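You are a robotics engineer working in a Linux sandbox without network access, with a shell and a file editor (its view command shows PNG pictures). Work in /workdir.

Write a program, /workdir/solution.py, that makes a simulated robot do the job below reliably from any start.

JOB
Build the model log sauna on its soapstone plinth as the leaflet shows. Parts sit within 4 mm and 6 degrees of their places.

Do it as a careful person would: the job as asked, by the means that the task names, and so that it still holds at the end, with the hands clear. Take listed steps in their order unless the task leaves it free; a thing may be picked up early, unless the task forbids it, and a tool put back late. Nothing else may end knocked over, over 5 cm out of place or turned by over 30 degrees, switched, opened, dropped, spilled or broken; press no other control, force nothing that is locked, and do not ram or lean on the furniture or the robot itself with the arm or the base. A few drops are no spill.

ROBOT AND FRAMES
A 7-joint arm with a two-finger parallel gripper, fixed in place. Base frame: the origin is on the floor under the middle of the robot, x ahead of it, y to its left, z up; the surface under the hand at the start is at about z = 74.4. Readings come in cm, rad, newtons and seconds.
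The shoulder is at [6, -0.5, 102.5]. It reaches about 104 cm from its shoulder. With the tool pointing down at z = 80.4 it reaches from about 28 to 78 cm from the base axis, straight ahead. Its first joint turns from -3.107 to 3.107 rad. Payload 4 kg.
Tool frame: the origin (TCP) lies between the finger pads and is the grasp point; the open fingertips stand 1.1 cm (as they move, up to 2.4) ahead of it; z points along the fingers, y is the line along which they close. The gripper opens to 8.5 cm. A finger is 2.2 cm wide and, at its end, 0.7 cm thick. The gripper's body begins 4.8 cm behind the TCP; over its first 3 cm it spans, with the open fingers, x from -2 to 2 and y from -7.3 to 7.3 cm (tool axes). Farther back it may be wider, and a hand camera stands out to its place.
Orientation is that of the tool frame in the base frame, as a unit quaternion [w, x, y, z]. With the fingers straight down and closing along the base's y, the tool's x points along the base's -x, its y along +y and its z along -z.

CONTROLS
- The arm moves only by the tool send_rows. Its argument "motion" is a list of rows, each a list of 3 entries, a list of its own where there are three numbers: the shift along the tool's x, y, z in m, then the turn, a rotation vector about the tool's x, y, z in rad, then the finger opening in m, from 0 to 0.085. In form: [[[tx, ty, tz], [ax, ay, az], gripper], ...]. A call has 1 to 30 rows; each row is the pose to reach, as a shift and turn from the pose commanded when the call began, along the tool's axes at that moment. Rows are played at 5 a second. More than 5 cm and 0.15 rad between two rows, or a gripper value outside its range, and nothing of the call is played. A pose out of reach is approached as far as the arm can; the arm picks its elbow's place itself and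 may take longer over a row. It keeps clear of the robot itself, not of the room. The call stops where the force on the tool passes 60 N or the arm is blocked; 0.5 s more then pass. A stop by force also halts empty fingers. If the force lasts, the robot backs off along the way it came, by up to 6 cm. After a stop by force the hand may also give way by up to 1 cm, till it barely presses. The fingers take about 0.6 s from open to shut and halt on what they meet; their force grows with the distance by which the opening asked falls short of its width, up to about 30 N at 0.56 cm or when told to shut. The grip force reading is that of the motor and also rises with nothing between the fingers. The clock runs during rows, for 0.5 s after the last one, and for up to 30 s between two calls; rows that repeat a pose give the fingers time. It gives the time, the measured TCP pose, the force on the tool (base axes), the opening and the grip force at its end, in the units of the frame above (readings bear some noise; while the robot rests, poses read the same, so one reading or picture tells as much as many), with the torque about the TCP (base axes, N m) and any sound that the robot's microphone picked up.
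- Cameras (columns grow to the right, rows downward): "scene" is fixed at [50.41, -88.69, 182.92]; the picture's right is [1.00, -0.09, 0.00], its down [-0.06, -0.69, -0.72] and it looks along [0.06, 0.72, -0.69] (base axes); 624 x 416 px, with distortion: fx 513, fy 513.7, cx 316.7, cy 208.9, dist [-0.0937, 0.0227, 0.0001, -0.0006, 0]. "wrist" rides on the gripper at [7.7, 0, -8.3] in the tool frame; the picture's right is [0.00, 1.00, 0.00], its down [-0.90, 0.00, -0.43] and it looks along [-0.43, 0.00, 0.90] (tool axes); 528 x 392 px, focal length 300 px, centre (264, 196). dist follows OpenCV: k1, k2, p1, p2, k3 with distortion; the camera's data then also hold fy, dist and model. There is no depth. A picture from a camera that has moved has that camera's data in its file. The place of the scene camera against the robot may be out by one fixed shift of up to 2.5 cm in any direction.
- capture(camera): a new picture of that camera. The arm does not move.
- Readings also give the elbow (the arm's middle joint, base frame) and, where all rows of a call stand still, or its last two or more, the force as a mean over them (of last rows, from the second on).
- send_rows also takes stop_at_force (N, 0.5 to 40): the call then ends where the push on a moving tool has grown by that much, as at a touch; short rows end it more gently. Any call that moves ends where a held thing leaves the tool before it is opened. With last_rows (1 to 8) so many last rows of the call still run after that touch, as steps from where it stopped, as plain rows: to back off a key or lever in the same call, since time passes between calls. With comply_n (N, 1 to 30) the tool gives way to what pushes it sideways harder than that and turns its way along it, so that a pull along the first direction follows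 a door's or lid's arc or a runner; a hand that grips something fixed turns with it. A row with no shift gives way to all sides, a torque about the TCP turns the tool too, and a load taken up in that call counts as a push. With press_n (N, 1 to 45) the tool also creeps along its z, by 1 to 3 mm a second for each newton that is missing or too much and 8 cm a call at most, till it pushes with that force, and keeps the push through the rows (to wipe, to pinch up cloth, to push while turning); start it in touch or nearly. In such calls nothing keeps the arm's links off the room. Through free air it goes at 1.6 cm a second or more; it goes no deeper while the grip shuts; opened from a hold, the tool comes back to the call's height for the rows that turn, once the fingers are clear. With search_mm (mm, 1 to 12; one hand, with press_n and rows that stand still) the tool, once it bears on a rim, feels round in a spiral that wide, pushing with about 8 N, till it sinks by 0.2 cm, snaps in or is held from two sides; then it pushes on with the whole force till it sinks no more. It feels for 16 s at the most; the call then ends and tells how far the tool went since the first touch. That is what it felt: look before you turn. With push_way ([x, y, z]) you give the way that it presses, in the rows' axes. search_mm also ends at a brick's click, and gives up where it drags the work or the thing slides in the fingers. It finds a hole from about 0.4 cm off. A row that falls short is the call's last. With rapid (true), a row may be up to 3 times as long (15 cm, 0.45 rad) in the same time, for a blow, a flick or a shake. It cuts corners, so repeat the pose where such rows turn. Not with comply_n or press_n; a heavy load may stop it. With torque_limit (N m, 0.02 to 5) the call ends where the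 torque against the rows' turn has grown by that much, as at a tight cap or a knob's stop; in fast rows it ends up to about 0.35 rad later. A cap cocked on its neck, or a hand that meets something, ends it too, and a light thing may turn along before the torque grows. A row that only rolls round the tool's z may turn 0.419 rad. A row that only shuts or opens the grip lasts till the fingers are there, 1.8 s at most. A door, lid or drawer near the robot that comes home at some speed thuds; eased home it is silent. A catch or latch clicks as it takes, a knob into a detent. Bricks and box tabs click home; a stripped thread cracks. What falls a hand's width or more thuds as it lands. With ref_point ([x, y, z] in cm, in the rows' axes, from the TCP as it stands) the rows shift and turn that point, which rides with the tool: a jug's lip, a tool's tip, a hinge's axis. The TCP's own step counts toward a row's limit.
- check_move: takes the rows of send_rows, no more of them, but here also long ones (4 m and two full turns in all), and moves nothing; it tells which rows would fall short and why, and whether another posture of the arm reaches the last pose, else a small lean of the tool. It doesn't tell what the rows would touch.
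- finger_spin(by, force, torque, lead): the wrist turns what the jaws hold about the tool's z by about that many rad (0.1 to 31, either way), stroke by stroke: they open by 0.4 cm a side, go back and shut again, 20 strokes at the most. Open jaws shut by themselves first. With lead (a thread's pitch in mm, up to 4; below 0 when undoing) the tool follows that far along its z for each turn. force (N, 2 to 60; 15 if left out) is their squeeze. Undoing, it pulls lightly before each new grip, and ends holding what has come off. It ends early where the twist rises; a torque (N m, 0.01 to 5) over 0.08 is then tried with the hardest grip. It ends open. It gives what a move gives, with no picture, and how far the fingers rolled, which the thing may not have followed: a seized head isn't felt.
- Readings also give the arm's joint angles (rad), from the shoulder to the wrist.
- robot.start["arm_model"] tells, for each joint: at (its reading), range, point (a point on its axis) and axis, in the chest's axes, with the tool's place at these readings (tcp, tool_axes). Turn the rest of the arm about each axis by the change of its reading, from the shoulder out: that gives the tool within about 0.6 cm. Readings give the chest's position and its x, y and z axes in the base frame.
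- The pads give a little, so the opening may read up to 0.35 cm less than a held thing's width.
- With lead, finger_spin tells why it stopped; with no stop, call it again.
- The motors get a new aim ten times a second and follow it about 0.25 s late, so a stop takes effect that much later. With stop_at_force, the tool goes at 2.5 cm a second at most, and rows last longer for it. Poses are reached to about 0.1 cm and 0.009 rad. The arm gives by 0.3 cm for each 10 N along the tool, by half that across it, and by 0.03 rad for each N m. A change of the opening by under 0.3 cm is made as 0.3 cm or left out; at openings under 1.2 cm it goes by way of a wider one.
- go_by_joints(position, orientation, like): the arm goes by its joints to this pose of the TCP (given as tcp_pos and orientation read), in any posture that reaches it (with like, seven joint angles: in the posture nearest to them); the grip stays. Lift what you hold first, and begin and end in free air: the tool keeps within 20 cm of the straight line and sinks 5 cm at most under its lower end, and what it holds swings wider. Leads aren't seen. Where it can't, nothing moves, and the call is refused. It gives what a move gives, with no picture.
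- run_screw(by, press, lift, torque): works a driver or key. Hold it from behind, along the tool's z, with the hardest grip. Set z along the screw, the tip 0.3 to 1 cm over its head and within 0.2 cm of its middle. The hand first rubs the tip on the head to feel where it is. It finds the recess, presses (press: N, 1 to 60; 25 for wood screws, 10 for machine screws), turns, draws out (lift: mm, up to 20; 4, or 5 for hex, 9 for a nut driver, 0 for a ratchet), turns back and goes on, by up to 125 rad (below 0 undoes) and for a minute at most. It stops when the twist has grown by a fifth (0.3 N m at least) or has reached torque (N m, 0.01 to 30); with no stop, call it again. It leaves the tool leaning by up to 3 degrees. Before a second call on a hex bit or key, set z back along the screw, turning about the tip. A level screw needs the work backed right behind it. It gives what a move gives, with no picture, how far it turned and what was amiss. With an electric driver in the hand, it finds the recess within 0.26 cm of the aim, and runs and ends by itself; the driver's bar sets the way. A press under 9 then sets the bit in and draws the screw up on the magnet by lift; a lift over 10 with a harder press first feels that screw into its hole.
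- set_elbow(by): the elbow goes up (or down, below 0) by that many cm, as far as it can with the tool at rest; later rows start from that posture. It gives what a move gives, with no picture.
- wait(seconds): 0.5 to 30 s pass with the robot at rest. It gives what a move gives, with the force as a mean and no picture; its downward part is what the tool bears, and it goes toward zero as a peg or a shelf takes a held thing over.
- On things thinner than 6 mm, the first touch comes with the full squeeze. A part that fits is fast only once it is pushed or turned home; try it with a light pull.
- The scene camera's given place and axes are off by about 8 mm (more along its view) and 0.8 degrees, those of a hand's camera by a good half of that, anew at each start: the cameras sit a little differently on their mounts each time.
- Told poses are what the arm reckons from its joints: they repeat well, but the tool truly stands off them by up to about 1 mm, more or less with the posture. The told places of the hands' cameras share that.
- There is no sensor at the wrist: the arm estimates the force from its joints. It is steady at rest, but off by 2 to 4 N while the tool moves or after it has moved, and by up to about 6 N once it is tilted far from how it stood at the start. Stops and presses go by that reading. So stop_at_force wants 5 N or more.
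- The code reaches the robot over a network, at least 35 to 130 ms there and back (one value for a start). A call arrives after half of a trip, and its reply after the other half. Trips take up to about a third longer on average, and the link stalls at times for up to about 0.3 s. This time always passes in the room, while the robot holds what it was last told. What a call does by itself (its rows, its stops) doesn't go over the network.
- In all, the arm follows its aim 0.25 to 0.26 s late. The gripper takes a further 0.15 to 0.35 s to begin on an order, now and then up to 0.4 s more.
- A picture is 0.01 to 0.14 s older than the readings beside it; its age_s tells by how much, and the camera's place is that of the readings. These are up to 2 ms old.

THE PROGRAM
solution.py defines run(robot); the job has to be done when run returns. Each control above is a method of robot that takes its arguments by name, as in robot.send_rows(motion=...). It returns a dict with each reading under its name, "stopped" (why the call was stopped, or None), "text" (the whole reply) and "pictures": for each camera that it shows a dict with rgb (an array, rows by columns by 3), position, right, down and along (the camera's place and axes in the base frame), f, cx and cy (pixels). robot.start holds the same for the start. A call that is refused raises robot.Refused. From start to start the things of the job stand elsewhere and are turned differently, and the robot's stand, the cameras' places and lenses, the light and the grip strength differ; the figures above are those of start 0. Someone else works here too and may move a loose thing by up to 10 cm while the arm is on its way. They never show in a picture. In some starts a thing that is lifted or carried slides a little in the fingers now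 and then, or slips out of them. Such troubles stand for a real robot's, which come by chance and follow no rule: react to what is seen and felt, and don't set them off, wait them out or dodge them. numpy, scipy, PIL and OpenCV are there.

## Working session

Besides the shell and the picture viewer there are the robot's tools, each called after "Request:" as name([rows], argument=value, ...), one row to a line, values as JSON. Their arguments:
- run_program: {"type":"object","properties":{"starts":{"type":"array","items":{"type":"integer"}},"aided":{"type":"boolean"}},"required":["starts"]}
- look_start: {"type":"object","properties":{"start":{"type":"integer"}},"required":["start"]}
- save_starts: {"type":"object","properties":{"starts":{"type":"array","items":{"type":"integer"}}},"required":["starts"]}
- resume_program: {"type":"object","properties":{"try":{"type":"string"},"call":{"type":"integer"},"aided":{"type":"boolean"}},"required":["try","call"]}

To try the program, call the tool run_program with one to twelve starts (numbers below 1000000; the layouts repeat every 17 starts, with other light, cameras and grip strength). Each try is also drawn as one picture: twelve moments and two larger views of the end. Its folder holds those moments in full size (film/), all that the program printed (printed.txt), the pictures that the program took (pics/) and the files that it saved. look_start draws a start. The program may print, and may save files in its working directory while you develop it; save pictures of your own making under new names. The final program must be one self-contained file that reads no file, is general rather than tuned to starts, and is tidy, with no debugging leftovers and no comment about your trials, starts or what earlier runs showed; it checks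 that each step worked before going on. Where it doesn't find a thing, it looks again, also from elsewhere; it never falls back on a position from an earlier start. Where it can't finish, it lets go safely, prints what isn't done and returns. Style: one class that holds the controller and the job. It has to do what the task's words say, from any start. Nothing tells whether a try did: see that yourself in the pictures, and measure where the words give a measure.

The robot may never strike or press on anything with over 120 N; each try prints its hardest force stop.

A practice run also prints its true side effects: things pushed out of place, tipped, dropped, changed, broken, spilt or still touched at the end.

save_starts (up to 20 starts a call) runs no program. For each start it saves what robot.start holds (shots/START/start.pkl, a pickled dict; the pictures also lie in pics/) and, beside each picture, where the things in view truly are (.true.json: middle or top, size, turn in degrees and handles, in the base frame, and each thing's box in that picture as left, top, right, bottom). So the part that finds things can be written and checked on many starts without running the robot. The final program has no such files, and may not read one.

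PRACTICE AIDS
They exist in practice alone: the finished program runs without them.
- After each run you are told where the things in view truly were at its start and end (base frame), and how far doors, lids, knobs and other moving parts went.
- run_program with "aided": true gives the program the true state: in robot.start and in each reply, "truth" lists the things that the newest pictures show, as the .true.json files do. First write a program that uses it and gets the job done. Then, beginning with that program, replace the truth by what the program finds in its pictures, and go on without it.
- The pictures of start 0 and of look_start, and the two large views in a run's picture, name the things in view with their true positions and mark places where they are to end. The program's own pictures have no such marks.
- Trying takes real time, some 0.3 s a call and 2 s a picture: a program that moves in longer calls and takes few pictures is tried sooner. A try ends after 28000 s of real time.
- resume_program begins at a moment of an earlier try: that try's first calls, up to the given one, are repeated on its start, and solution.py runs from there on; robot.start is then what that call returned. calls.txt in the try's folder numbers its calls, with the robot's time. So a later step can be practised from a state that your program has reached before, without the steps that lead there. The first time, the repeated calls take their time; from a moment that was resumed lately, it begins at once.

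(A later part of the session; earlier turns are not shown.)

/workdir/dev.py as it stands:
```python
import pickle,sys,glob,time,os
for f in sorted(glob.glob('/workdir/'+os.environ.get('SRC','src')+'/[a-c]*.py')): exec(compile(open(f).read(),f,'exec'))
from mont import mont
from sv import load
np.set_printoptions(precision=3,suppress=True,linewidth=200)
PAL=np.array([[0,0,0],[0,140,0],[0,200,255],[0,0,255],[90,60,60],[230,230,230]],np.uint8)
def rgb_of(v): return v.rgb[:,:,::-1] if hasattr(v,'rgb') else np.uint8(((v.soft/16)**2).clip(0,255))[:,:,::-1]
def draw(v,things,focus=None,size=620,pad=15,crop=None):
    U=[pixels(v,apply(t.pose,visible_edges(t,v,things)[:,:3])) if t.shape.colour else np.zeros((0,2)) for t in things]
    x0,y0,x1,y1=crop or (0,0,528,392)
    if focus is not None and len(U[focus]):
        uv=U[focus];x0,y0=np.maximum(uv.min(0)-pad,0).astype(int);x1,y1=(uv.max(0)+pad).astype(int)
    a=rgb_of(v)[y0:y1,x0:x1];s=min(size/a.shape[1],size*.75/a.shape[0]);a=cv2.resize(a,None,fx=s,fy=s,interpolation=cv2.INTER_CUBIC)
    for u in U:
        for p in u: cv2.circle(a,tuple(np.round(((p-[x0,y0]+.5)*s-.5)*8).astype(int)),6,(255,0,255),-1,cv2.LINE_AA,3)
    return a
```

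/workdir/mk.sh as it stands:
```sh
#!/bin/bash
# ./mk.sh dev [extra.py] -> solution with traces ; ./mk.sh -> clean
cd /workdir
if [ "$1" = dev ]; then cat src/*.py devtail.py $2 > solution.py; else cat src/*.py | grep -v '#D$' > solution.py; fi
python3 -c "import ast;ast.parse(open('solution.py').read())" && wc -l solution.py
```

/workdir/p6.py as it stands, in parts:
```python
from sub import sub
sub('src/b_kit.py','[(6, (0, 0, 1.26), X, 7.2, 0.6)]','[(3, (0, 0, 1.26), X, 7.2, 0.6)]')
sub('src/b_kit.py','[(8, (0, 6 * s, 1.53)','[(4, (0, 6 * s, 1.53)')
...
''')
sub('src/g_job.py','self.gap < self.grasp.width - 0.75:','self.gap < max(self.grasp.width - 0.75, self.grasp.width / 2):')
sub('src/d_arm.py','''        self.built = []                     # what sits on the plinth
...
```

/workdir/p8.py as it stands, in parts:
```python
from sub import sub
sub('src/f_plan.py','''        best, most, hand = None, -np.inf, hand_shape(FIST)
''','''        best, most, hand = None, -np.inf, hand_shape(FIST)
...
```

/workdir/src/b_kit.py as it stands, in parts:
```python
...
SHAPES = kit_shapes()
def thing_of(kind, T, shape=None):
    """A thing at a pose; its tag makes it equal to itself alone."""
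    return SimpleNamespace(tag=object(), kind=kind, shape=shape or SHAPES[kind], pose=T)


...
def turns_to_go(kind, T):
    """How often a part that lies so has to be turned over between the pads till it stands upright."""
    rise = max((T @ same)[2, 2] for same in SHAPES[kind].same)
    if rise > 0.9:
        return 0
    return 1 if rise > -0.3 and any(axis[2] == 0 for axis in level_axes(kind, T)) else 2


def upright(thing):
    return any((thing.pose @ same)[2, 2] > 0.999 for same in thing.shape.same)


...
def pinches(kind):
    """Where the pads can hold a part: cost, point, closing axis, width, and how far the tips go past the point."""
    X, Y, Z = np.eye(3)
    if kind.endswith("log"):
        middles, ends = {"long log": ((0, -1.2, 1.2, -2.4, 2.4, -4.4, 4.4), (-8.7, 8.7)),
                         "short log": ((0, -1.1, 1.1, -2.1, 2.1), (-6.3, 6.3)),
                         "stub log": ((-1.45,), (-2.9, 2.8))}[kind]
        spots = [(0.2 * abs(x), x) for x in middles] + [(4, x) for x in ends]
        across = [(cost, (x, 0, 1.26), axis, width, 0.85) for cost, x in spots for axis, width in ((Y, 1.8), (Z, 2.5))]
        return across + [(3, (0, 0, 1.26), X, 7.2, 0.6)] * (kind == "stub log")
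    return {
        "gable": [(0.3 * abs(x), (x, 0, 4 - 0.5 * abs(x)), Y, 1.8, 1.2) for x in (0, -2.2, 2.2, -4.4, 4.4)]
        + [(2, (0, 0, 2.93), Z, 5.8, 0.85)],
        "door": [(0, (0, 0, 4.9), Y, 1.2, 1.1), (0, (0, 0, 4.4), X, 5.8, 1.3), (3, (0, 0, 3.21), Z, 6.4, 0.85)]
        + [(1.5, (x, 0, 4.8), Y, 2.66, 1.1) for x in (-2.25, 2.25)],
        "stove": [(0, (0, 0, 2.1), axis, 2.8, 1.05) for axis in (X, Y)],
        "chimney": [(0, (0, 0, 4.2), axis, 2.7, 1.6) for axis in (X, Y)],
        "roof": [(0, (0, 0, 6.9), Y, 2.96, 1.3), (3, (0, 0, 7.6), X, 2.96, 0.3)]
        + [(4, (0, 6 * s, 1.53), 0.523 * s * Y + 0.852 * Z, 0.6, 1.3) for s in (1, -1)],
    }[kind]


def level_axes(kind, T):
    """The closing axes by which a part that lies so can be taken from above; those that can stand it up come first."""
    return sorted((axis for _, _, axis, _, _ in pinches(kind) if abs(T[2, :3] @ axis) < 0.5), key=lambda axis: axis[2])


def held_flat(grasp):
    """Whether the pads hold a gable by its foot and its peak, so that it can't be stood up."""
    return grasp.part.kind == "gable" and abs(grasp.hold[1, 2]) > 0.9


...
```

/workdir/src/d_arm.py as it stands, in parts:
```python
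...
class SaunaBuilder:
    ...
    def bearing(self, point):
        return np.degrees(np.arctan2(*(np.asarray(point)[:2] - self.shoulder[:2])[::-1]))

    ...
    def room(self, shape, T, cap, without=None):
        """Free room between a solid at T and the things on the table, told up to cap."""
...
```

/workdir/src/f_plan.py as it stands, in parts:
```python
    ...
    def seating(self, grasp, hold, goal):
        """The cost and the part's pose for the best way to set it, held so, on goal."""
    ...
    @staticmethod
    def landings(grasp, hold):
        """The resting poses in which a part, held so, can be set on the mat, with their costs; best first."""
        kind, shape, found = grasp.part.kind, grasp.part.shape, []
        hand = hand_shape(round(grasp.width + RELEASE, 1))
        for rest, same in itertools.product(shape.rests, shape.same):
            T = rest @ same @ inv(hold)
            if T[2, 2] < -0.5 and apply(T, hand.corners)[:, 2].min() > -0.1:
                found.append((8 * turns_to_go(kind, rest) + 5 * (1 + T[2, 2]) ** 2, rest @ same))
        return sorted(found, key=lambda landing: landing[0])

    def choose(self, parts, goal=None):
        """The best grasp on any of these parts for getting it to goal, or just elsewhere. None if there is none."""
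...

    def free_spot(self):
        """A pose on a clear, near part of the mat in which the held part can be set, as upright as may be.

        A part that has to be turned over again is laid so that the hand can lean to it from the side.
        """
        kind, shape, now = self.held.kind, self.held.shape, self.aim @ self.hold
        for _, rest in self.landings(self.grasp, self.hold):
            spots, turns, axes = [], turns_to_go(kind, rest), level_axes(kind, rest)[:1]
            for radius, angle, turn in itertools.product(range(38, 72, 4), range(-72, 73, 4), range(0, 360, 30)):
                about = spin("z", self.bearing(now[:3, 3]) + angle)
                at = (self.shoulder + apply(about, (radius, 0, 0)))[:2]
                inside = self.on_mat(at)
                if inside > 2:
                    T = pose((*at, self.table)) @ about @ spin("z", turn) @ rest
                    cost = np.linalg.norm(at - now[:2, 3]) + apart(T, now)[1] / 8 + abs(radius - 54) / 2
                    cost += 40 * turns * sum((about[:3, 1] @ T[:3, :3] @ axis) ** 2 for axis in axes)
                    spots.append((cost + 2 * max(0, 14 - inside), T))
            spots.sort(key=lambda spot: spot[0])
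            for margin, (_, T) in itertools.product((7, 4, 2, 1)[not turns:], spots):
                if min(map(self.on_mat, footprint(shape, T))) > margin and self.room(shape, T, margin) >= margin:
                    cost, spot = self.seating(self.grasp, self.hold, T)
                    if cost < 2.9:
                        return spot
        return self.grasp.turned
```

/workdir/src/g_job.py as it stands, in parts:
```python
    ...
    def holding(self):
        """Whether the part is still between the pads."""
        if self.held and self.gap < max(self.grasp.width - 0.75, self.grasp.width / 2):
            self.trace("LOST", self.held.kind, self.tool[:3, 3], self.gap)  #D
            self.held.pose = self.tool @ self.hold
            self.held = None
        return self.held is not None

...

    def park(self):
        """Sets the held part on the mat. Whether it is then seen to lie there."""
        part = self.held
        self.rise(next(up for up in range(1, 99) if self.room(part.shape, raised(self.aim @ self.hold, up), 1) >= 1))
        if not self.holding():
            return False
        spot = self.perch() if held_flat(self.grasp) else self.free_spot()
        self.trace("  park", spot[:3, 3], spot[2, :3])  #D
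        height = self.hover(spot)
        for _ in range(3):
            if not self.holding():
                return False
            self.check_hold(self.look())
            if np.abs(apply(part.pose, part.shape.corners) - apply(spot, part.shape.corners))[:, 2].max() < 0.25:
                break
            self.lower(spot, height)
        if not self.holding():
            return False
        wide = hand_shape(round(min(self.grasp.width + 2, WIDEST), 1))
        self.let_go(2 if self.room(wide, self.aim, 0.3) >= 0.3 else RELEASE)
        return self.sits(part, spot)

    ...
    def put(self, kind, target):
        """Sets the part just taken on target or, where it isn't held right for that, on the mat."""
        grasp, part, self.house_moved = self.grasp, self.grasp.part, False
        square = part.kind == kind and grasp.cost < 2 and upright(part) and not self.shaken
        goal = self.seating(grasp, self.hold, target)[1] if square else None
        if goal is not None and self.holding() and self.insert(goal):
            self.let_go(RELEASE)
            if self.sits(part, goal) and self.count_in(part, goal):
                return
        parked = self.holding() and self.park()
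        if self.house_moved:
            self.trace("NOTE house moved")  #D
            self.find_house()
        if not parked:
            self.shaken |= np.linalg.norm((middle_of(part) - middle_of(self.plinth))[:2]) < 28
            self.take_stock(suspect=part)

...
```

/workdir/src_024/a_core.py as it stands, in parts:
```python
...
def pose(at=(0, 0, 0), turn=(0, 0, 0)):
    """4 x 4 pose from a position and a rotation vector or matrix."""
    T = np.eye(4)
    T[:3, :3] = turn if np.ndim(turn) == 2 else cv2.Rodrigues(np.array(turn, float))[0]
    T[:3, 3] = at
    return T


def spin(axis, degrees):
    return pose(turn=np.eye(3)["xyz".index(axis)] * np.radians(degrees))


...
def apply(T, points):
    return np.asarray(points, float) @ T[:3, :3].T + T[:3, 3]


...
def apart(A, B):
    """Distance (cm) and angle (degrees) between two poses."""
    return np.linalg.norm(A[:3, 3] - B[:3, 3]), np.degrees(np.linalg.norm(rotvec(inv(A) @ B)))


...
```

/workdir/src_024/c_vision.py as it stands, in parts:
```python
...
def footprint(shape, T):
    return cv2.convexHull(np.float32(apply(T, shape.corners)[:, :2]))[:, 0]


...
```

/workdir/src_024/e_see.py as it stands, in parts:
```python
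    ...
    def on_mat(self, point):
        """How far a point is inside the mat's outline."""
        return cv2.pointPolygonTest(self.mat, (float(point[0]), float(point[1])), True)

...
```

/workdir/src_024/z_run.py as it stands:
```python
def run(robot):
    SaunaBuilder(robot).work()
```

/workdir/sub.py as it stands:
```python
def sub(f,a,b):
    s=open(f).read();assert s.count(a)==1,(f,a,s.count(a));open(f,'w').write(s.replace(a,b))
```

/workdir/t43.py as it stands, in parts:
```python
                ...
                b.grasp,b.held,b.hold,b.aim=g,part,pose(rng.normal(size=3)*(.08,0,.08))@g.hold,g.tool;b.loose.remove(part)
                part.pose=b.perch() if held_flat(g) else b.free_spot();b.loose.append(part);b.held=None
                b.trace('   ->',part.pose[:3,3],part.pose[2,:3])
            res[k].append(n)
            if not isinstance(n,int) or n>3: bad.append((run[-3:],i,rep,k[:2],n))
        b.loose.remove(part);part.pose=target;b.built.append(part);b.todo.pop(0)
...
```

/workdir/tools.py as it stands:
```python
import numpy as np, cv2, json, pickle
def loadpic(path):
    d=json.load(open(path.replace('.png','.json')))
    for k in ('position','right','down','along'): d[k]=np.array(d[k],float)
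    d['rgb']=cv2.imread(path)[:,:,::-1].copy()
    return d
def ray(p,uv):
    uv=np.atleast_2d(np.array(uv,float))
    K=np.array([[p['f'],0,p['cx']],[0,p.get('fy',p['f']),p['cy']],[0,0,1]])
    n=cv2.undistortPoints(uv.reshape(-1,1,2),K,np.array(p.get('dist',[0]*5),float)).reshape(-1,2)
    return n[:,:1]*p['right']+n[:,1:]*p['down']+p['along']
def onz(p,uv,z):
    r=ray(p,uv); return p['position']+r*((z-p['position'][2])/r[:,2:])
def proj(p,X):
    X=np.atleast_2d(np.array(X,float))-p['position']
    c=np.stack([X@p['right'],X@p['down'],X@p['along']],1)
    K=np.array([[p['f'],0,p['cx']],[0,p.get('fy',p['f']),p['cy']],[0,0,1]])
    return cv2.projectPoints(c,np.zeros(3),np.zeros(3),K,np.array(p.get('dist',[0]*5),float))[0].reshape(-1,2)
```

```bash
cd /workdir && cp -r src src_025 && cat > p9.py <<'EOF'
from sub import sub
sub('src/f_plan.py', '''    def free_spot(self):
        """A pose on a clear, near part of the mat in which the held part can be set, as upright as may be.

        A part that has to be turned over again is laid so that the hand can lean to it from the side.
        """
        kind, shape, now = self.held.kind, self.held.shape, self.aim @ self.hold
        for _, rest in self.landings(self.grasp, self.hold):
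            spots, turns, axes = [], turns_to_go(kind, rest), level_axes(kind, rest)[:1]
            for radius, angle, turn in itertools.product(range(38, 72, 4), range(-72, 73, 4), range(0, 360, 30)):
                about = spin("z", self.bearing(now[:3, 3]) + angle)
                at = (self.shoulder + apply(about, (radius, 0, 0)))[:2]
                inside = self.on_mat(at)
                if inside > 2:
                    T = pose((*at, self.table)) @ about @ spin("z", turn) @ rest
                    cost = np.linalg.norm(at - now[:2, 3]) + apart(T, now)[1] / 8 + abs(radius - 54) / 2
                    cost += 40 * turns * sum((about[:3, 1] @ T[:3, :3] @ axis) ** 2 for axis in axes)
                    spots.append((cost + 2 * max(0, 14 - inside), T))
            spots.sort(key=lambda spot: spot[0])
            for margin, (_, T) in itertools.product((7, 4, 2, 1)[not turns:], spots):
                if min(map(self.on_mat, footprint(shape, T))) > margin and self.room(shape, T, margin) >= margin:
                    cost, spot = self.seating(self.grasp, self.hold, T)
                    if cost < 2.9:
                        return spot
        return self.grasp.turned
''', '''    def clear_spots(self):
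        """Poses on the mat in which the held part can be set, the most upright, roomy and near ones first.

        Each comes with its stance: how far out it lies and how it is turned to the arm. A part that has to be
        turned over again is laid so that the hand can lean to it from the side.
        """
        kind, shape, now = self.held.kind, self.held.shape, self.aim @ self.hold
        for landing, (_, rest) in enumerate(self.landings(self.grasp, self.hold)):
            spots, turns, axes = [], turns_to_go(kind, rest), level_axes(kind, rest)[:1]
            for radius, angle, turn in itertools.product(range(38, 72, 4), range(-72, 73, 4), range(0, 360, 30)):
                about = spin("z", self.bearing(now[:3, 3]) + angle)
                at = (self.shoulder + apply(about, (radius, 0, 0)))[:2]
                inside = self.on_mat(at)
                if inside > 2:
                    T = pose((*at, self.table)) @ about @ spin("z", turn) @ rest
                    cost = np.linalg.norm(at - now[:2, 3]) + apart(T, now)[1] / 8 + abs(radius - 54) / 2
                    cost += 40 * turns * sum((about[:3, 1] @ T[:3, :3] @ axis) ** 2 for axis in axes)
                    spots.append((cost + 2 * max(0, 14 - inside), T, (landing, radius, turn)))
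            spots.sort(key=lambda spot: spot[0])
            for margin, (_, T, stance) in itertools.product((7, 4, 2, 1)[not turns:], spots):
                if min(map(self.on_mat, footprint(shape, T))) > margin and self.room(shape, T, margin) >= margin:
                    yield T, stance

    def leads_on(self, part, goal):
        """Whether a part that lies so can be gripped to be set on goal or, if it is toppled, to be turned up."""
        grasp = self.choose([part], goal)
        if not grasp:
            return False
        if upright(part):
            return grasp.cost < 2 and (goal is None or self.seating(grasp, grasp.hold, goal)[1] is not None)
        return held_flat(grasp) or any(turns_to_go(part.kind, rest) < turns_to_go(part.kind, part.pose)
                                       for _, rest in self.landings(grasp, grasp.hold))

    def free_spot(self, goal=None):
        """Where to set the held part on the mat: if possible, so that the next grip gets it on toward goal."""
        dead_ends = {}
        for T, stance in self.clear_spots():
            cost, spot = (np.inf, None) if stance in dead_ends else self.seating(self.grasp, self.hold, T)
            if cost < 2.9:
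                if self.leads_on(thing_of(self.held.kind, spot), goal):
                    return spot
                dead_ends[stance] = spot
                if len(dead_ends) > 40:
                    break
        return next(iter(dead_ends.values()), self.grasp.turned)
''')
sub('src/g_job.py', '''    def park(self):
        """Sets the held part on the mat. Whether it is then seen to lie there."""''', '''    def park(self, goal=None):
        """Sets the held part on the mat, on its way to goal. Whether it is then seen to lie there."""''')
sub('src/g_job.py', 'else self.free_spot()', 'else self.free_spot(goal)')
sub('src/g_job.py', 'parked = self.holding() and self.park()', 'parked = self.holding() and self.park(target if part.kind == kind else None)')
sub('src/b_kit.py', '''        "chimney": [(0, (0, 0, 4.2), axis, 2.7, 1.6) for axis in (X, Y)],
''', '''        "chimney": [(0, (0, 0, 4.2), axis, 2.7, 1.6) for axis in (X, Y)]
        + [(3, (0, 0, 1.4), axis, 2.2, 0.5) for axis in (X, Y)],
''')
sub('t43.py', 'b.free_spot()', 'b.free_spot(target)')
EOF
python3 p9.py; export OMP_NUM_THREADS=1
for a in "stub 1 210 5 0" "chimney 1 210 19 0" "stove 1 221 0 0" "door 1 205 1 0"; do echo == $a; ( time python3 t43.py $a ) 2>&1 | grep -v '^$\|user\|sys' | head -24 | cut -c1-170; done
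```

```text
== stub 1 210 5 0
choose stub log [34.657 49.403 75.878] cost 0.29 14.95 3.4 [ 1.45  -1.26   1.787] [-0. -0. -1.]
choose stub log [68.632  0.976 75.878] cost 5.00 10.64 8.5 [-0.601  0.     2.212] [ 0.322  0.556 -0.766]
   -> [68.632  0.976 75.878] [0. 1. 0.]
choose stub log [68.632  0.976 75.878] cost 5.00 10.64 8.5 [-0.601  0.     2.212] [ 0.322  0.556 -0.766]
choose stub log [71.992  1.008 74.978] cost 0.29 5.29 3.4 [-1.45   0.     2.827] [ 0.  0. -1.]
choose stub log [67.993  0.946 74.978] cost 0.29 5.29 3.4 [-1.45  -0.     2.827] [ 0.  0. -1.]
choose stub log [67.775  5.268 74.978] cost 1.04 2.68 3.4 [ 1.764 -0.     2.55 ] [ 0.234 -0.11  -0.966]
   -> [67.775  5.268 74.978] [0. 0. 1.]
choose stub log [67.775  5.268 74.978] cost 1.04 2.68 3.4 [ 1.764 -0.     2.55 ] [ 0.234 -0.11  -0.966]
stub log {2: 1}
[]
real	0m3.919s
== chimney 1 210 19 0
choose chimney [61.132 41.157 79.428] cost 6.45 29.57 4.6 [-0.122  0.     0.508] [-0.087 -0.002 -0.996]
choose chimney [69.563 29.312 79.428] cost 0.00 21.00 4.3 [ 0.     0.    -1.775] [ 0.  0. -1.]
choose chimney [60.233 20.552 79.428] cost 5.25 18.82 3.8 [-0.99   0.     0.913] [-0.251  0.661 -0.707]
   -> [60.233 20.552 79.428] [ 0. -0. -1.]
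choose chimney [60.233 20.552 79.428] cost 5.25 18.82 3.8 [-0.99   0.     0.913] [-0.251  0.661 -0.707]
choose chimney [62.989 10.998 76.056] cost 1.75 7.46 4.3 [-2.766  0.     4.132] [-0.087  0.567 -0.819]
   -> [62.989 10.998 76.056] [0.998 0.    0.062]
choose chimney [62.989 10.998 76.056] cost 1.75 7.46 4.3 [-2.766  0.     4.132] [-0.087  0.567 -0.819]
choose chimney [62.932 11.071 74.978] cost 0.00 0.00 4.3 [-0.     0.     4.975] [ 0.  0. -1.]
   -> [62.932 11.071 74.978] [0. 0. 1.]
choose chimney [62.932 11.071 74.978] cost 0.00 0.00 4.3 [-0.     0.     4.975] [ 0.  0. -1.]
chimney {3: 1}
[]
real	0m3.842s
== stove 1 221 0 0
choose stove [ 82.808 -25.939  75.77 ] cost 1.25 14.29 4.4 [-2.045  0.     0.735] [ 0.323 -0.272 -0.906]
choose stove [73.736 17.724 75.77 ] cost 0.00 13.00 4.4 [-2.1    0.     1.318] [ 0.  0. -1.]
choose stove [70.085 11.957 75.77 ] cost 0.00 13.00 4.4 [-2.1    0.     1.318] [ 0.  0. -1.]
choose stove [74.032 12.605 75.77 ] cost 0.00 13.00 4.4 [-2.1    0.     1.318] [ 0.  0. -1.]
choose stove [48.787 25.913 75.77 ] cost 2.25 7.68 4.4 [ 1.174 -0.     3.114] [-0.346  0.616 -0.707]
   -> [48.787 25.913 75.77 ] [1. 0. 0.]
choose stove [48.787 25.913 75.77 ] cost 2.25 7.68 4.4 [ 1.174 -0.     3.114] [-0.346  0.616 -0.707]
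choose stove [70.721 12.918 74.39 ] cost 0.00 0.36 4.4 [0.    0.    3.418] [ 0.  0. -1.]
   -> [70.721 12.918 74.39 ] [0. 0. 1.]
choose stove [70.721 12.918 74.39 ] cost 0.00 0.36 4.4 [0.    0.    3.418] [ 0.  0. -1.]
stove {2: 1}
[]
real	0m2.858s
== door 1 205 1 0
choose door [78.412 -5.249 76.239] cost 2.25 15.26 4.3 [-5.219  0.     2.209] [ 0.05  -0.254 -0.966]
choose door [70.396  2.631 76.239] cost 1.50 14.50 4.3 [-4.8    0.     3.528] [ 0.  0. -1.]
choose door [73.635 -2.1   76.239] cost 3.50 9.14 4.3 [-2.231  0.     6.087] [ 0.361  0.532 -0.766]
   -> [73.635 -2.1   76.239] [1. 0. 0.]
choose door [73.635 -2.1   76.239] cost 3.50 9.14 4.3 [-2.231  0.     6.087] [ 0.361  0.532 -0.766]
choose door [71.969 -2.024 73.339] cost 0.00 0.01 2.8 [0.    0.    6.226] [ 0.  0. -1.]
   -> [71.969 -2.024 73.339] [0. 0. 1.]
choose door [71.969 -2.024 73.339] cost 0.00 0.01 2.8 [0.    0.    6.226] [ 0.  0. -1.]
door {2: 1}
[]
real	0m1.589s
```

```bash
cd /workdir && export OMP_NUM_THREADS=1; (time python3 t43.py stub,chimney,stove,door 2 > o1.txt 2>&1) 2>> o1.txt & (time python3 t43.py long,short,gable,roof 1 > o2.txt 2>&1) 2>> o2.txt; wait; cat o1.txt o2.txt
```

```text
stove {3: 5, 4: 2, 2: 16, 'none': 2, 1: 6, 5: 2, 7: 1}
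door {1: 9, 2: 23, 3: 2}
stub log {2: 82, 1: 53, 3: 1}
chimney {3: 3, 1: 12, 'none': 2, 2: 16, 4: 1}
[('210', 0, 1, 'st', 4), ('211', 19, 0, 'ch', 'none'), ('211', 19, 1, 'ch', 'none'), ('214', 0, 0, 'st', 'none'), ('214', 0, 1, 'st', 'none'), ('217', 0, 0, 'st', 5), ('220', 19, 1, 'ch', 4), ('221', 0, 1, 'st', 5), ('207', 0, 1, 'st', 7), ('208', 0, 1, 'st', 4)]

real	7m58.520s
user	7m56.399s
sys	0m0.100s
short log {2: 102}
long log {2: 66, 'none': 1, 3: 1}
gable {2: 32, 'none': 1, 3: 1}
roof {1: 4, 2: 4, 'none': 9}
[('212', 18, 0, 'ro', 'none'), ('216', 18, 0, 'ro', 'none'), ('217', 18, 0, 'ro', 'none'), ('218', 18, 0, 'ro', 'none'), ('221', 17, 0, 'ga', 'none'), ('221', 18, 0, 'ro', 'none'), ('205', 15, 0, 'lo', 'none'), ('206', 18, 0, 'ro', 'none'), ('207', 18, 0, 'ro', 'none'), ('208', 18, 0, 'ro', 'none'), ('209', 18, 0, 'ro', 'none')]

real	8m8.101s
user	8m4.238s
sys	0m0.068s
```

```bash
cd /workdir && export OMP_NUM_THREADS=1
for a in "stove 2 207 0 1" "stove 2 217 0 0"; do echo == $a; ( time python3 t43.py $a ) 2>&1 | grep -v '^$\|user\|sys' | head -40 | cut -c1-170; done
cat > t44.py <<'EOF'
from dev2 import *
for r in SHAPES['roof'].rests: print(r[2].round(2))
EOF
python3 t44.py
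```

```text
== stove 2 207 0 1
choose stove [47.516 19.039 77.327] cost 2.25 15.78 4.4 [1.039 0.    0.279] [-0.102 -0.7   -0.707]
choose stove [59.371  8.211 77.327] cost 2.00 15.64 4.4 [-0.95   0.     0.185] [-0.098  0.635 -0.766]
   -> [59.371  8.211 77.327] [-0.  0. -1.]
choose stove [59.371  8.211 77.327] cost 2.00 15.64 4.4 [-0.95   0.     0.185] [-0.098  0.635 -0.766]
choose stove [59.372  8.2   77.327] cost 2.00 15.64 4.4 [-0.95   0.     0.185] [-0.098  0.635 -0.766]
   -> [59.372  8.2   77.327] [-0.  0. -1.]
choose stove [59.372  8.2   77.327] cost 2.00 15.64 4.4 [-0.95   0.     0.185] [-0.098  0.635 -0.766]
choose stove [59.389  8.093 77.327] cost 2.00 15.64 4.4 [-0.95   0.     0.185] [-0.096  0.636 -0.766]
   -> [59.389  8.093 77.327] [-0.  0. -1.]
choose stove [59.389  8.093 77.327] cost 2.00 15.64 4.4 [-0.95   0.     0.185] [-0.096  0.636 -0.766]
choose stove [59.399  8.022 77.327] cost 2.00 15.64 4.4 [-0.95  -0.     0.185] [-0.096  0.636 -0.766]
   -> [59.399  8.022 77.327] [-0.  0. -1.]
choose stove [59.399  8.022 77.327] cost 2.00 15.64 4.4 [-0.95  -0.     0.185] [-0.096  0.636 -0.766]
choose stove [59.423  7.862 77.327] cost 2.00 15.64 4.4 [-0.95   0.     0.185] [-0.094  0.636 -0.766]
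   -> [59.423  7.862 77.327] [-0.  0. -1.]
choose stove [59.423  7.862 77.327] cost 2.00 15.64 4.4 [-0.95   0.     0.185] [-0.094  0.636 -0.766]
choose stove [59.647  6.374 75.417] cost 0.00 13.00 4.4 [2.1   0.    1.318] [ 0.  0. -1.]
choose stove [62.756  7.063 75.417] cost 0.00 13.00 4.4 [2.1   0.    1.318] [ 0. -0. -1.]
choose stove [58.8    6.47  75.417] cost 1.50 8.56 4.4 [-1.629  0.     2.696] [-0.183 -0.465 -0.866]
   -> [58.8    6.47  75.417] [-1. -0.  0.]
choose stove [58.8    6.47  75.417] cost 1.50 8.56 4.4 [-1.629  0.     2.696] [-0.183 -0.465 -0.866]
choose stove [62.934 11.058 74.037] cost 0.00 0.32 4.4 [0.    0.    3.418] [ 0.  0. -1.]
   -> [62.934 11.058 74.037] [0. 0. 1.]
choose stove [62.934 11.058 74.037] cost 0.00 0.32 4.4 [0.    0.    3.418] [ 0.  0. -1.]
stove {7: 1}
[('207', 0, 1, 'st', 7)]
real	0m8.051s
== stove 2 217 0 0
choose stove [56.515  0.442 78.108] cost 5.20 18.84 5.2 [-0.95  -0.     0.185] [ 0.499  0.405 -0.766]
choose stove [51.498  6.768 78.108] cost 1.75 15.66 4.4 [-0.86  0.    0.09] [-0.085  0.567 -0.819]
   -> [51.498  6.768 78.108] [-0.  0. -1.]
choose stove [51.498  6.768 78.108] cost 1.75 15.66 4.4 [-0.86  0.    0.09] [-0.085  0.567 -0.819]
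choose stove [51.5    6.755 78.108] cost 1.75 15.66 4.4 [-0.86  0.    0.09] [-0.084  0.567 -0.819]
   -> [51.5    6.755 78.108] [-0.  0. -1.]
choose stove [51.5    6.755 78.108] cost 1.75 15.66 4.4 [-0.86  0.    0.09] [-0.084  0.567 -0.819]
choose stove [51.525  6.586 78.108] cost 1.75 15.66 4.4 [-0.86  0.    0.09] [-0.082  0.568 -0.819]
   -> [51.525  6.586 78.108] [-0.  0. -1.]
choose stove [51.525  6.586 78.108] cost 1.75 15.66 4.4 [-0.86  0.    0.09] [-0.082  0.568 -0.819]
choose stove [51.76   4.961 76.198] cost 2.25 8.12 3.7 [1.174 0.    3.114] [ 0.101 -0.7   -0.707]
   -> [51.76   4.961 76.198] [-0.  1.  0.]
choose stove [51.76   4.961 76.198] cost 2.25 8.12 3.7 [1.174 0.    3.114] [ 0.101 -0.7   -0.707]
choose stove [51.266  8.174 74.818] cost 0.00 0.32 4.4 [0.    0.    3.418] [ 0.  0. -1.]
   -> [51.266  8.174 74.818] [0. 0. 1.]
choose stove [51.266  8.174 74.818] cost 0.00 0.32 4.4 [0.    0.    3.418] [ 0.  0. -1.]
stove {5: 1}
[('217', 0, 0, 'st', 5)]
real	0m6.293s
[ 0.  0.  1. -0.]
[ 1.  0.  0. 10.]
[ 0.    0.74 -0.68  6.4 ]
[-0.    0.   -1.    7.85]
```

```bash
cd /workdir && cat > p10.py <<'EOF'
from sub import sub
sub('src/f_plan.py', '''    def landings(grasp, hold):
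        """The resting poses in which a part, held so, can be set on the mat, with their costs; best first."""''',
'''    def landings(grasp, hold, clear=0.1):
        """Costs and resting poses, best first, in which a part held so can be set down with the hand that clear."""''')
sub('src/f_plan.py', '[:, 2].min() > -0.1:', '[:, 2].min() > clear:')
sub('src/f_plan.py', 'enumerate(self.landings(self.grasp, self.hold))', 'enumerate(self.landings(self.grasp, self.hold, -0.1))')
sub('src/b_kit.py', '''        "stove": [(0, (0, 0, 2.1), axis, 2.8, 1.05) for axis in (X, Y)],
''', '''        "stove": [(0, (0, 0, 2.1), axis, 2.8, 1.05) for axis in (X, Y)]
        + [(3, (0, 0, 1.4), axis, 2.8, 0.6) for axis in (X, Y)],
''')
sub('src/b_kit.py', '(3, (0, 0, 1.4), axis, 2.2, 0.5)', '(3, (0, 0, 1.6), axis, 2.2, 0.3)')
sub('t43.py', "bad.append((run[-3:],i,rep,k[:2],n))", "bad.append((run[-3:],i,rep,k[:2],n,tuple(T[2,:3].round(1).tolist()),int(np.hypot(*T[:2,3]-b.shoulder[:2]))))")
EOF
python3 p10.py; export OMP_NUM_THREADS=1; (time python3 t43.py stub,chimney,stove,door,roof 2 > o1.txt 2>&1) 2>> o1.txt & (time python3 t43.py long,short,gable 1 > o2.txt 2>&1) 2>> o2.txt; wait; cat o1.txt o2.txt
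```

```text
stove {2: 24, 3: 3, 'none': 2, 1: 5}
door {1: 9, 2: 23, 3: 2}
stub log {2: 82, 1: 53, 3: 1}
roof {1: 5, 2: 11, 'none': 18}
chimney {3: 3, 1: 12, 'none': 2, 2: 17}
[('211', 18, 1, 'ro', 'none', (-0.0, 0.0, -1.0), 78), ('211', 19, 0, 'ch', 'none', (1.0, 0.0, 0.1), 86), ('211', 19, 1, 'ch', 'none', (1.0, 0.0, 0.1), 76), ('212', 18, 0, 'ro', 'none', (0.0, 0.7, -0.7), 78), ('213', 18, 1, 'ro', 'none', (-0.0, 0.0, -1.0), 70), ('214', 0, 0, 'st', 'none', (1.0, 0.0, 0.0), 89), ('214', 0, 1, 'st', 'none', (1.0, 0.0, 0.0), 81), ('215', 18, 1, 'ro', 'none', (-0.0, 0.0, -1.0), 53), ('216', 18, 0, 'ro', 'none', (-0.0, 0.0, -1.0), 83), ('216', 18, 1, 'ro', 'none', (-0.0, 0.0, -1.0), 84), ('217', 18, 0, 'ro', 'none', (-0.0, 0.0, -1.0), 64), ('217', 18, 1, 'ro', 'none', (0.0, 0.7, -0.7), 71), ('218', 18, 0, 'ro', 'none', (-0.0, 0.0, -1.0), 75), ('218', 18, 1, 'ro', 'none', (1.0, 0.0, 0.0), 80), ('219', 18, 1, 'ro', 'none', (-0.0, 0.0, -1.0), 79), ('221', 18, 0, 'ro', 'none', (-0.0, 0.0, -1.0), 84), ('221', 18, 1, 'ro', 'none', (-0.0, 0.0, -1.0), 79), ('206', 18, 0, 'ro', 'none', (0.0, 0.7, -0.7), 78), ('207', 18, 0, 'ro', 'none', (1.0, 0.0, 0.0), 78), ('208', 18, 0, 'ro', 'none', (-0.0, 0.0, -1.0), 82), ('208', 18, 1, 'ro', 'none', (-0.0, 0.0, -1.0), 87), ('209', 18, 0, 'ro', 'none', (1.0, 0.0, 0.0), 67)]

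real	7m51.601s
user	7m48.745s
sys	0m0.096s
short log {2: 102}
long log {2: 66, 'none': 1, 3: 1}
gable {2: 32, 'none': 1, 3: 1}
[('221', 17, 0, 'ga', 'none', (0.0, 1.0, 0.0), 89), ('205', 15, 0, 'lo', 'none', (0.0, 1.0, 0.0), 93)]

real	8m1.354s
user	7m58.378s
sys	0m0.072s
```

```bash
cd /workdir && cat expD.py devtail.py ev.sh; python3 lint.py; cat fin.py
```

```text
def EXPERIMENT(b):
    rng = np.random.default_rng(int(np.asarray(b.robot.start["pictures"]["wrist"]["rgb"], np.int64).sum()))
    todo = [int(rng.integers(2)), int(rng.integers(2, 16)), 16 + int(rng.integers(2)), 18, 19]
    travel = b.travel
    def gremlin(T):
        n = len(b.built)
        if b.robot.n > 1700: raise SystemError("long")
        if not (b.holding() and n in todo): return travel(T)
        todo.remove(n)
        play = b.play; paths = []
        b.play = lambda p: paths.append(p)
        travel(T); b.play = play; path = paths[0]
        arc = np.cumsum([apart(p, q)[0] for p, q in zip([b.aim] + path, path)])
        share = rng.uniform(0.05, 0.6) if n in (16, 17) else rng.uniform(0.2, 0.95)
        k = int(np.clip(np.searchsorted(arc, share * arc[-1]), 3, min(len(path) - 3, 27)))
        back = inv(b.aim)
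        rows = [[(P[:3, 3] / 100).tolist(), rotvec(P).tolist(), (b.grip if i < k - 2 else b.grasp.width + 0.4) / 100] for i, P in enumerate(back @ P for P in path[:k + 3])]
        b.note(b.robot.send_rows(motion=rows)); b.aim = b.tool
        b.set_grip(b.grip)
        b.trace("NOTE dropped", b.held.kind, n, "%.2f, %.0f cm to go" % (share, arc[-1] - arc[k]))
        return False
    b.travel = gremlin
    b.work()


# ---- development only
import pickle, time, traceback
np.set_printoptions(precision=2, suppress=True, linewidth=250)
class Counted:
    def __init__(s, r): s.r = r; s.n = 0; s.start = r.start; s.Refused = r.Refused; s.truth = {}
    def __getattr__(s, name):
        def call(**k):
            s.n += 1; out = getattr(s.r, name)(**k)
            if out.get('truth') and name == 'capture': s.truth[s.n] = out['truth']
            return out
        return call
_log = None; _snaps = {}; _states = {}
def _trace(self, *a): print("%4d" % self.robot.n, *a, file=_log, flush=True)
def _pack(t): return t and (t.kind, t.pose.copy(), t.shape.pieces if t.kind == 'lump' else None)
def _snapshot(self, view):
    _snaps[self.robot.n] = dict(gap=self.gap, grip=self.grip, mount_error=self.mount_error, palette=self.palette, table=self.table, mat=self.mat,
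        plinth=_pack(self.plinth), loose=[_pack(t) for t in self.loose], built=[_pack(t) for t in self.built], held=_pack(self.held),
        hold=getattr(self, 'hold', None), width=self.grasp and self.grasp.width, told=view.told)
SaunaBuilder.trace = _trace; SaunaBuilder.snapshot = _snapshot
def restore(b, st):
    un = lambda p: p and thing_of(p[0], p[1], p[2] and solid(p[2]))
    for k in ('grip', 'mount_error', 'palette', 'table', 'mat', 'hold', 'width'): setattr(b, k, st[k])
    b.plinth = un(st['plinth']); b.held = un(st['held']); b.loose = [un(p) for p in st['loose']]; b.built = [un(p) for p in st['built']]
def run(robot):
    global _log
    _log = open('trace.txt', 'w'); t0 = time.time(); c0 = time.process_time()
    b = SaunaBuilder(Counted(robot))
    try:
        if 'EXPERIMENT' in globals(): EXPERIMENT(b)
        else: b.work()
    except Exception:
        b.trace(traceback.format_exc()); print(traceback.format_exc()[-400:])
    pickle.dump((_snaps, b.robot.truth), open('snaps.pkl', 'wb'))
    print('built', len(b.built), 'calls', b.robot.n, 'real %.0f cpu %.0f' % (time.time() - t0, time.process_time() - c0), 'lost', open('trace.txt').read().count('LOST'))
#!/bin/bash
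# ev.sh RUN start... : unusual lines only (env N, W, FROM)
r=$1; shift
for s in "$@"; do echo "== $s"; awk -v from=${FROM:-0} '$1+0<from && $1 ~ /^[0-9]/{next} /choose/{k=$3} !/stock/{if (st) print st; st=""} /stock/{st=k " " $0} /SLID/{print k, prev} /MOVED|LOST|park|down False|plinth\?|Error|NOTE/{print k, $0} /confirm/{x=($4=="log")?$5:$4; if (x<0.5) print k,$0} /placed/{x=($4=="log")?$5:$4; y=($4=="log")?$6:$5; if (x<0.5||y>0.2) print k,$0} / seat /{if ($3>0.25) print k,$0} {prev=$0} END{if (st) print st}' runs/${r}_start$s/trace.txt | sed 's/  */ /g; s/array//g; s/miss {} extra {} //; s/np.int64//g; s/[(),]//g' | cut -c1-${W:-110} | head -${N:-40}; done
unused attr __init__
unused run
unused field tag
import sys,glob,cv2,numpy as np
ds=sorted(glob.glob('/workdir/runs/%s_start*'%sys.argv[1]));T=[]
for d in ds:
    f=sorted(glob.glob(d+'/pics/*_wrist.png'),key=lambda f:int(f.split('/')[-1].split('_')[0]))[-1]
    a=cv2.resize(cv2.imread(f)[:,68:460],(200,200),interpolation=cv2.INTER_AREA)
    b=cv2.imread(sorted(glob.glob(d+'/film/*.png'))[-1])[60:300,200:440];b=cv2.resize(b,(200,200),interpolation=cv2.INTER_AREA)
    t=np.hstack([b,a]);cv2.putText(t,d.split('start')[1],(3,15),0,.5,(0,255,255),2);T.append(t)
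while len(T)%3: T.append(T[0]*0)
cv2.imwrite('/workdir/v/m.png',np.vstack([np.hstack(T[i:i+3]) for i in range(0,len(T),3)]))
```

```bash
cd /workdir && ./mk.sh dev expD.py
```

```text
1808 solution.py
```

Request:
run_program(starts=[240,241,242,243,244,245], aided=true)

```text
start 240: the program ran to its end; ended at 2306 s after 1039 calls; force stops 0; side effects: none; picture: runs/028_start240/film.png
truly, at the start (base frame, cm): soapstone plinth middle [49.2, 28.4, 74.6], turned -55.0 degrees; short log middle [12.9, 49.9, 74.6], turned -44.0 degrees; short log middle [26.0, 36.2, 74.6], turned -43.0 degrees; short log middle [21.4, 46.7, 74.6], turned -42.0 degrees; short log middle [26.3, 30.5, 74.6], turned 135.0 degrees; short log middle [20.9, 56.0, 74.6], turned -43.0 degrees; short log middle [33.5, 42.8, 74.6], turned -35.0 degrees; long log middle [29.1, 53.9, 74.6], turned -45.0 degrees; long log middle [30.2, 58.6, 74.6], turned -43.0 degrees; long log middle [32.3, 62.4, 74.6], turned -44.0 degrees; long log middle [36.1, 75.8, 74.6], turned -75.0 degrees; stub log middle [43.0, 47.5, 74.6], turned 62.0 degrees; stub log middle [53.4, 54.3, 74.6], turned -95.0 degrees; stub log middle [46.7, 62.9, 74.6], turned 42.0 degrees; stub log middle [54.9, 44.6, 74.6], turned -167.0 degrees; log gable middle [47.9, 9.2, 76.2], turned -49.0 degrees
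truly, at the end (base frame, cm): soapstone plinth middle [49.2, 28.4, 74.6], turned -55.0 degrees; short log middle [53.2, 23.0, 76.0], turned 35.0 degrees; short log middle [53.3, 23.1, 81.1], turned 35.0 degrees; short log middle [53.2, 23.0, 78.6], turned 36.0 degrees; short log middle [45.5, 34.2, 76.0], turned -144.0 degrees; long log middle [53.0, 31.2, 79.8], turned 125.0 degrees; long log middle [53.0, 31.2, 82.4], turned 125.0 degrees; long log middle [53.0, 31.2, 77.3], turned -55.0 degrees; long log middle [45.7, 26.0, 82.4], turned -55.0 degrees; stub log middle [49.0, 21.2, 77.3], turned -55.0 degrees; stub log middle [49.0, 21.2, 79.8], turned -55.0 degrees; log gable middle [53.2, 23.1, 85.4], turned 35.0 degrees; dark model roof middle [49.3, 28.7, 87.4], turned -55.0 degrees; model chimney middle [49.4, 28.7, 92.6], turned -55.0 degrees
The sauna is built.
built 20 calls 1039 real 1987 cpu 230 lost 6

start 241: the program ran to its end; ended at 2983 s after 1357 calls; force stops 0; side effects: model chimney on the floor; picture: runs/028_start241/film.png
truly, at the start (base frame, cm): soapstone plinth middle [49.8, 34.3, 75.3], turned -42.0 degrees; short log middle [11.0, 49.9, 75.3], turned -53.0 degrees; short log middle [24.9, 35.5, 75.3], turned -16.0 degrees; short log middle [12.7, 56.5, 75.3], turned -42.0 degrees; short log middle [26.6, 43.3, 75.3], turned -47.0 degrees; short log middle [14.3, 60.4, 75.3], turned -45.0 degrees; short log middle [39.6, 50.3, 75.3], turned -4.0 degrees; long log middle [22.7, 60.2, 75.3], turned -37.0 degrees; long log middle [26.0, 63.4, 75.3], turned -43.0 degrees; long log middle [33.7, 80.1, 75.3], turned -34.0 degrees; long log middle [35.6, 66.3, 75.3], turned -42.0 degrees; stub log middle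 [51.0, 53.6, 75.3], turned -13.0 degrees; stub log middle [36.8, 28.9, 75.3], turned -51.0 degrees; stub log middle [26.2, 68.4, 75.3], turned -39.0 degrees; stub log middle [65.0, 42.5, 75.3], turned -86.0 degrees; log gable middle [71.1, -1.2, 76.9], turned -18.0 degrees
truly, at the end (base frame, cm): soapstone plinth middle [49.8, 34.3, 75.3], turned -42.0 degrees; short log middle [45.0, 39.0, 79.3], turned 48.0 degrees; short log middle [45.0, 39.0, 81.8], turned 48.0 degrees; short log middle [55.0, 29.8, 76.7], turned 48.0 degrees; short log middle [45.0, 39.0, 76.7], turned -132.0 degrees; long log middle [53.1, 37.8, 80.5], turned -43.0 degrees; long log middle [53.0, 37.8, 83.1], turned 137.0 degrees; long log middle [46.9, 31.1, 83.1], turned 138.0 degrees; long log middle [53.0, 37.8, 78.0], turned 138.0 degrees; stub log middle [42.6, 35.1, 80.5], turned 137.0 degrees; stub log middle [42.6, 35.1, 78.0], turned 138.0 degrees; log gable middle [45.0, 39.0, 86.1], turned -132.0 degrees; dark model roof middle [50.0, 34.4, 88.1], turned 137.0 degrees
Not done: chimney (step 11)
built 19 calls 1357 real 2416 cpu 261 lost 5

start 242: the program ran to its end; ended at 3093 s after 1410 calls; force stops 0; side effects: none; picture: runs/028_start242/film.png
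truly, at the start (base frame, cm): soapstone plinth middle [52.5, 20.8, 75.2], turned -50.0 degrees; short log middle [11.1, 47.5, 75.1], turned 127.0 degrees; short log middle [39.4, 16.6, 75.1], turned -57.0 degrees; short log middle [18.0, 53.1, 75.1], turned -64.0 degrees; short log middle [28.1, 27.7, 75.1], turned -34.0 degrees; short log middle [36.2, 49.9, 75.1], turned 137.0 degrees; short log middle [24.8, 38.5, 75.1], turned -135.0 degrees; long log middle [30.9, 46.5, 75.1], turned -49.0 degrees; long log middle [47.4, 61.1, 75.1], turned 132.0 degrees; long log middle [37.6, 55.4, 75.1], turned -52.0 degrees; long log middle [39.3, 61.2, 75.1], turned -52.0 degrees; stub log middle [74.0, 27.0, 75.1], turned 93.0 degrees; stub log middle [39.2, 34.2, 75.1], turned -51.0 degrees; stub log middle [57.6, 35.7, 75.1], turned -77.0 degrees; stub log middle [62.3, 41.4, 75.1], turned -31.0 degrees; log gable middle [62.8, 2.3, 76.8], turned -13.0 degrees
truly, at the end (base frame, cm): soapstone plinth middle [52.5, 20.8, 75.2], turned -50.0 degrees; short log middle [48.3, 26.3, 79.1], turned -141.0 degrees; short log middle [57.0, 15.7, 76.5], turned -140.0 degrees; short log middle [48.4, 26.2, 81.7], turned 40.0 degrees; short log middle [48.4, 26.2, 76.5], turned 40.0 degrees; short log middle [57.0, 15.7, 79.1], turned 40.0 degrees; long log middle [56.1, 23.8, 83.0], turned 129.0 degrees; long log middle [49.2, 18.1, 83.0], turned 129.0 degrees; long log middle [56.1, 23.9, 77.8], turned -50.0 degrees; long log middle [56.2, 23.9, 80.4], turned 130.0 degrees; stub log middle [45.5, 22.7, 77.8], turned 130.0 degrees; stub log middle [45.4, 22.7, 80.4], turned 129.0 degrees; log gable middle [48.3, 26.3, 85.9], turned 40.0 degrees; red model door middle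 [49.2, 18.1, 78.4], turned -50.0 degrees; dark model roof middle [52.7, 21.0, 87.9], turned 130.0 degrees
Not done: chimney (step 11)
built 19 calls 1410 real 2758 cpu 313 lost 5

start 243: the program ran to its end; ended at 2430 s after 1189 calls; force stops 0; side effects: none; picture: runs/028_start243/film.png
truly, at the start (base frame, cm): soapstone plinth middle [47.5, 34.0, 76.3], turned -45.0 degrees; short log middle [9.4, 53.0, 76.2], turned -46.0 degrees; short log middle [21.5, 40.4, 76.2], turned -69.0 degrees; short log middle [14.6, 56.0, 76.2], turned -57.0 degrees; short log middle [26.7, 44.7, 76.2], turned -47.0 degrees; short log middle [19.0, 59.5, 76.2], turned -49.0 degrees; short log middle [30.5, 46.7, 76.2], turned -44.0 degrees; long log middle [27.3, 58.1, 76.2], turned -54.0 degrees; long log middle [34.6, 57.0, 76.2], turned -47.0 degrees; long log middle [43.4, 66.3, 76.2], turned 45.0 degrees; long log middle [34.7, 79.2, 76.2], turned -63.0 degrees; stub log middle [32.3, 68.1, 76.2], turned 156.0 degrees; stub log middle [51.7, 51.6, 76.2], turned 38.0 degrees; stub log middle [63.2, 39.8, 76.2], turned 136.0 degrees; stub log middle [49.7, 59.4, 76.2], turned -56.0 degrees; log gable middle [50.9, 15.7, 77.9], turned 40.0 degrees
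truly, at the end (base frame, cm): soapstone plinth middle [47.5, 34.0, 76.3], turned -45.0 degrees; short log middle [42.8, 39.1, 80.2], turned 45.0 degrees; short log middle [52.4, 29.4, 77.7], turned -135.0 degrees; short log middle [42.9, 39.1, 77.7], turned -135.0 degrees; short log middle [52.3, 29.5, 82.8], turned 45.0 degrees; short log middle [52.4, 29.5, 80.2], turned -135.0 degrees; short log middle [42.7, 39.2, 82.8], turned 45.0 degrees; long log middle [50.7, 37.5, 81.5], turned 135.0 degrees; long log middle [50.8, 37.4, 78.9], turned 135.0 degrees; long log middle [50.7, 37.5, 84.1], turned 135.0 degrees; long log middle [44.4, 31.1, 84.1], turned 135.0 degrees; stub log middle [40.2, 35.3, 81.5], turned 135.0 degrees; stub log middle [40.2, 35.2, 78.9], turned 135.0 degrees; stub log middle [48.6, 26.9, 78.9], turned -45.0 degrees; log gable middle [42.8, 39.1, 87.1], turned 45.0 degrees; red model door middle [44.4, 31.1, 79.6], turned 136.0 degrees
The sauna is built.
built 20 calls 1189 real 2151 cpu 234 lost 5

start 244: the program ran to its end; ended at 3101 s after 1405 calls; force stops 0; side effects: none; picture: runs/028_start244/film.png
truly, at the start (base frame, cm): soapstone plinth middle [46.4, 34.4, 76.3], turned 43.0 degrees; short log middle [-1.6, 56.2, 76.2], turned 162.0 degrees; short log middle [13.9, 40.2, 76.2], turned -48.0 degrees; short log middle [9.0, 57.0, 76.2], turned -38.0 degrees; short log middle [19.4, 45.2, 76.2], turned -43.0 degrees; short log middle [11.6, 61.8, 76.2], turned 139.0 degrees; short log middle [26.2, 51.1, 76.2], turned -49.0 degrees; long log middle [24.5, 61.1, 76.2], turned 129.0 degrees; long log middle [44.6, 78.3, 76.2], turned -71.0 degrees; long log middle [24.6, 67.3, 76.2],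 turned -43.0 degrees; long log middle [30.7, 71.7, 76.2], turned -20.0 degrees; stub log middle [38.0, 50.7, 76.2], turned -116.0 degrees; stub log middle [44.2, 50.0, 76.2], turned 52.0 degrees; stub log middle [29.0, 36.3, 76.2], turned -106.0 degrees; stub log middle [54.3, 52.2, 76.2], turned 124.0 degrees; log gable middle [43.8, 16.8, 77.9], turned -39.0 degrees
truly, at the end (base frame, cm): soapstone plinth middle [46.4, 34.4, 76.3], turned 43.0 degrees; short log middle [51.1, 39.2, 82.8], turned 133.0 degrees; short log middle [41.3, 29.9, 77.7], turned -46.0 degrees; short log middle [51.0, 39.3, 80.2], turned -46.0 degrees; short log middle [51.1, 39.3, 77.7], turned -46.0 degrees; short log middle [41.1, 29.9, 82.8], turned 133.0 degrees; short log middle [41.2, 29.9, 80.2], turned -47.0 degrees; long log middle [43.1, 37.8, 78.9], turned 44.0 degrees; long log middle [49.2, 31.3, 84.1], turned 43.0 degrees; long log middle [43.0, 37.9, 81.5], turned -136.0 degrees; long log middle [43.0, 37.8, 84.1], turned -137.0 degrees; stub log middle [45.0, 27.2, 78.9], turned -136.0 degrees; stub log middle [53.5, 35.4, 78.9], turned 44.0 degrees; stub log middle [44.9, 27.2, 81.5], turned -137.0 degrees; stub log middle [53.5, 35.4, 81.5], turned 45.0 degrees; log gable middle [51.1, 39.2, 87.1], turned 133.0 degrees
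Not done: roof (step 10), chimney (step 11)
built 18 calls 1405 real 2505 cpu 308 lost 6

start 245: the program ran to its end; ended at 2432 s after 1128 calls; force stops 0; side effects: none; picture: runs/028_start245/film.png
truly, at the start (base frame, cm): soapstone plinth middle [48.3, 36.8, 75.8], turned -41.0 degrees; short log middle [11.1, 46.2, 75.7], turned 136.0 degrees; short log middle [16.5, 47.5, 75.7], turned -41.0 degrees; short log middle [14.0, 54.4, 75.7], turned -42.0 degrees; short log middle [26.6, 43.0, 75.7], turned -42.0 degrees; short log middle [17.6, 56.6, 75.7], turned -44.0 degrees; short log middle [30.9, 47.2, 75.7], turned -40.0 degrees; long log middle [22.5, 60.1, 75.7], turned -42.0 degrees; long log middle [30.1, 58.6, 75.7], turned -43.0 degrees; long log middle [27.1, 67.7, 75.7], turned -45.0 degrees; long log middle [34.7, 67.9, 75.7], turned -49.0 degrees; stub log middle [38.4, 20.7, 75.7], turned 131.0 degrees; stub log middle [45.4, 54.4, 75.7], turned 45.0 degrees; stub log middle [63.7, 42.6, 75.7], turned -87.0 degrees; stub log middle [47.9, 73.9, 75.7], turned -89.0 degrees; log gable middle [43.9, 24.0, 77.4], turned 148.0 degrees
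truly, at the end (base frame, cm): soapstone plinth middle [48.3, 36.8, 75.8], turned -41.0 degrees; short log middle [43.3, 41.5, 79.7], turned -131.0 degrees; short log middle [53.5, 32.5, 79.7], turned -131.0 degrees; short log middle [43.2, 41.5, 82.3], turned 49.0 degrees; short log middle [43.3, 41.5, 77.2], turned 49.0 degrees; short log middle [53.5, 32.5, 77.2], turned -131.0 degrees; long log middle [51.4, 40.4, 83.6], turned 139.0 degrees; long log middle [45.4, 33.6, 83.6], turned -42.0 degrees; long log middle [51.3, 40.4, 78.5], turned -41.0 degrees; long log middle [51.3, 40.4, 81.0], turned -41.0 degrees; stub log middle [41.0, 37.5, 81.0], turned 139.0 degrees; stub log middle [41.0, 37.5, 78.5], turned 138.0 degrees; log gable middle [43.2, 41.5, 86.6], turned 49.0 degrees; red model door middle [45.4, 33.6, 79.1], turned -41.0 degrees; dark model roof middle [48.4, 37.0, 88.5], turned 139.0 degrees; model chimney middle [78.6, 22.6, 75.7], turned 16.0 degrees
Not done: chimney (step 11)
built 19 calls 1128 real 2105 cpu 279 lost 6
```

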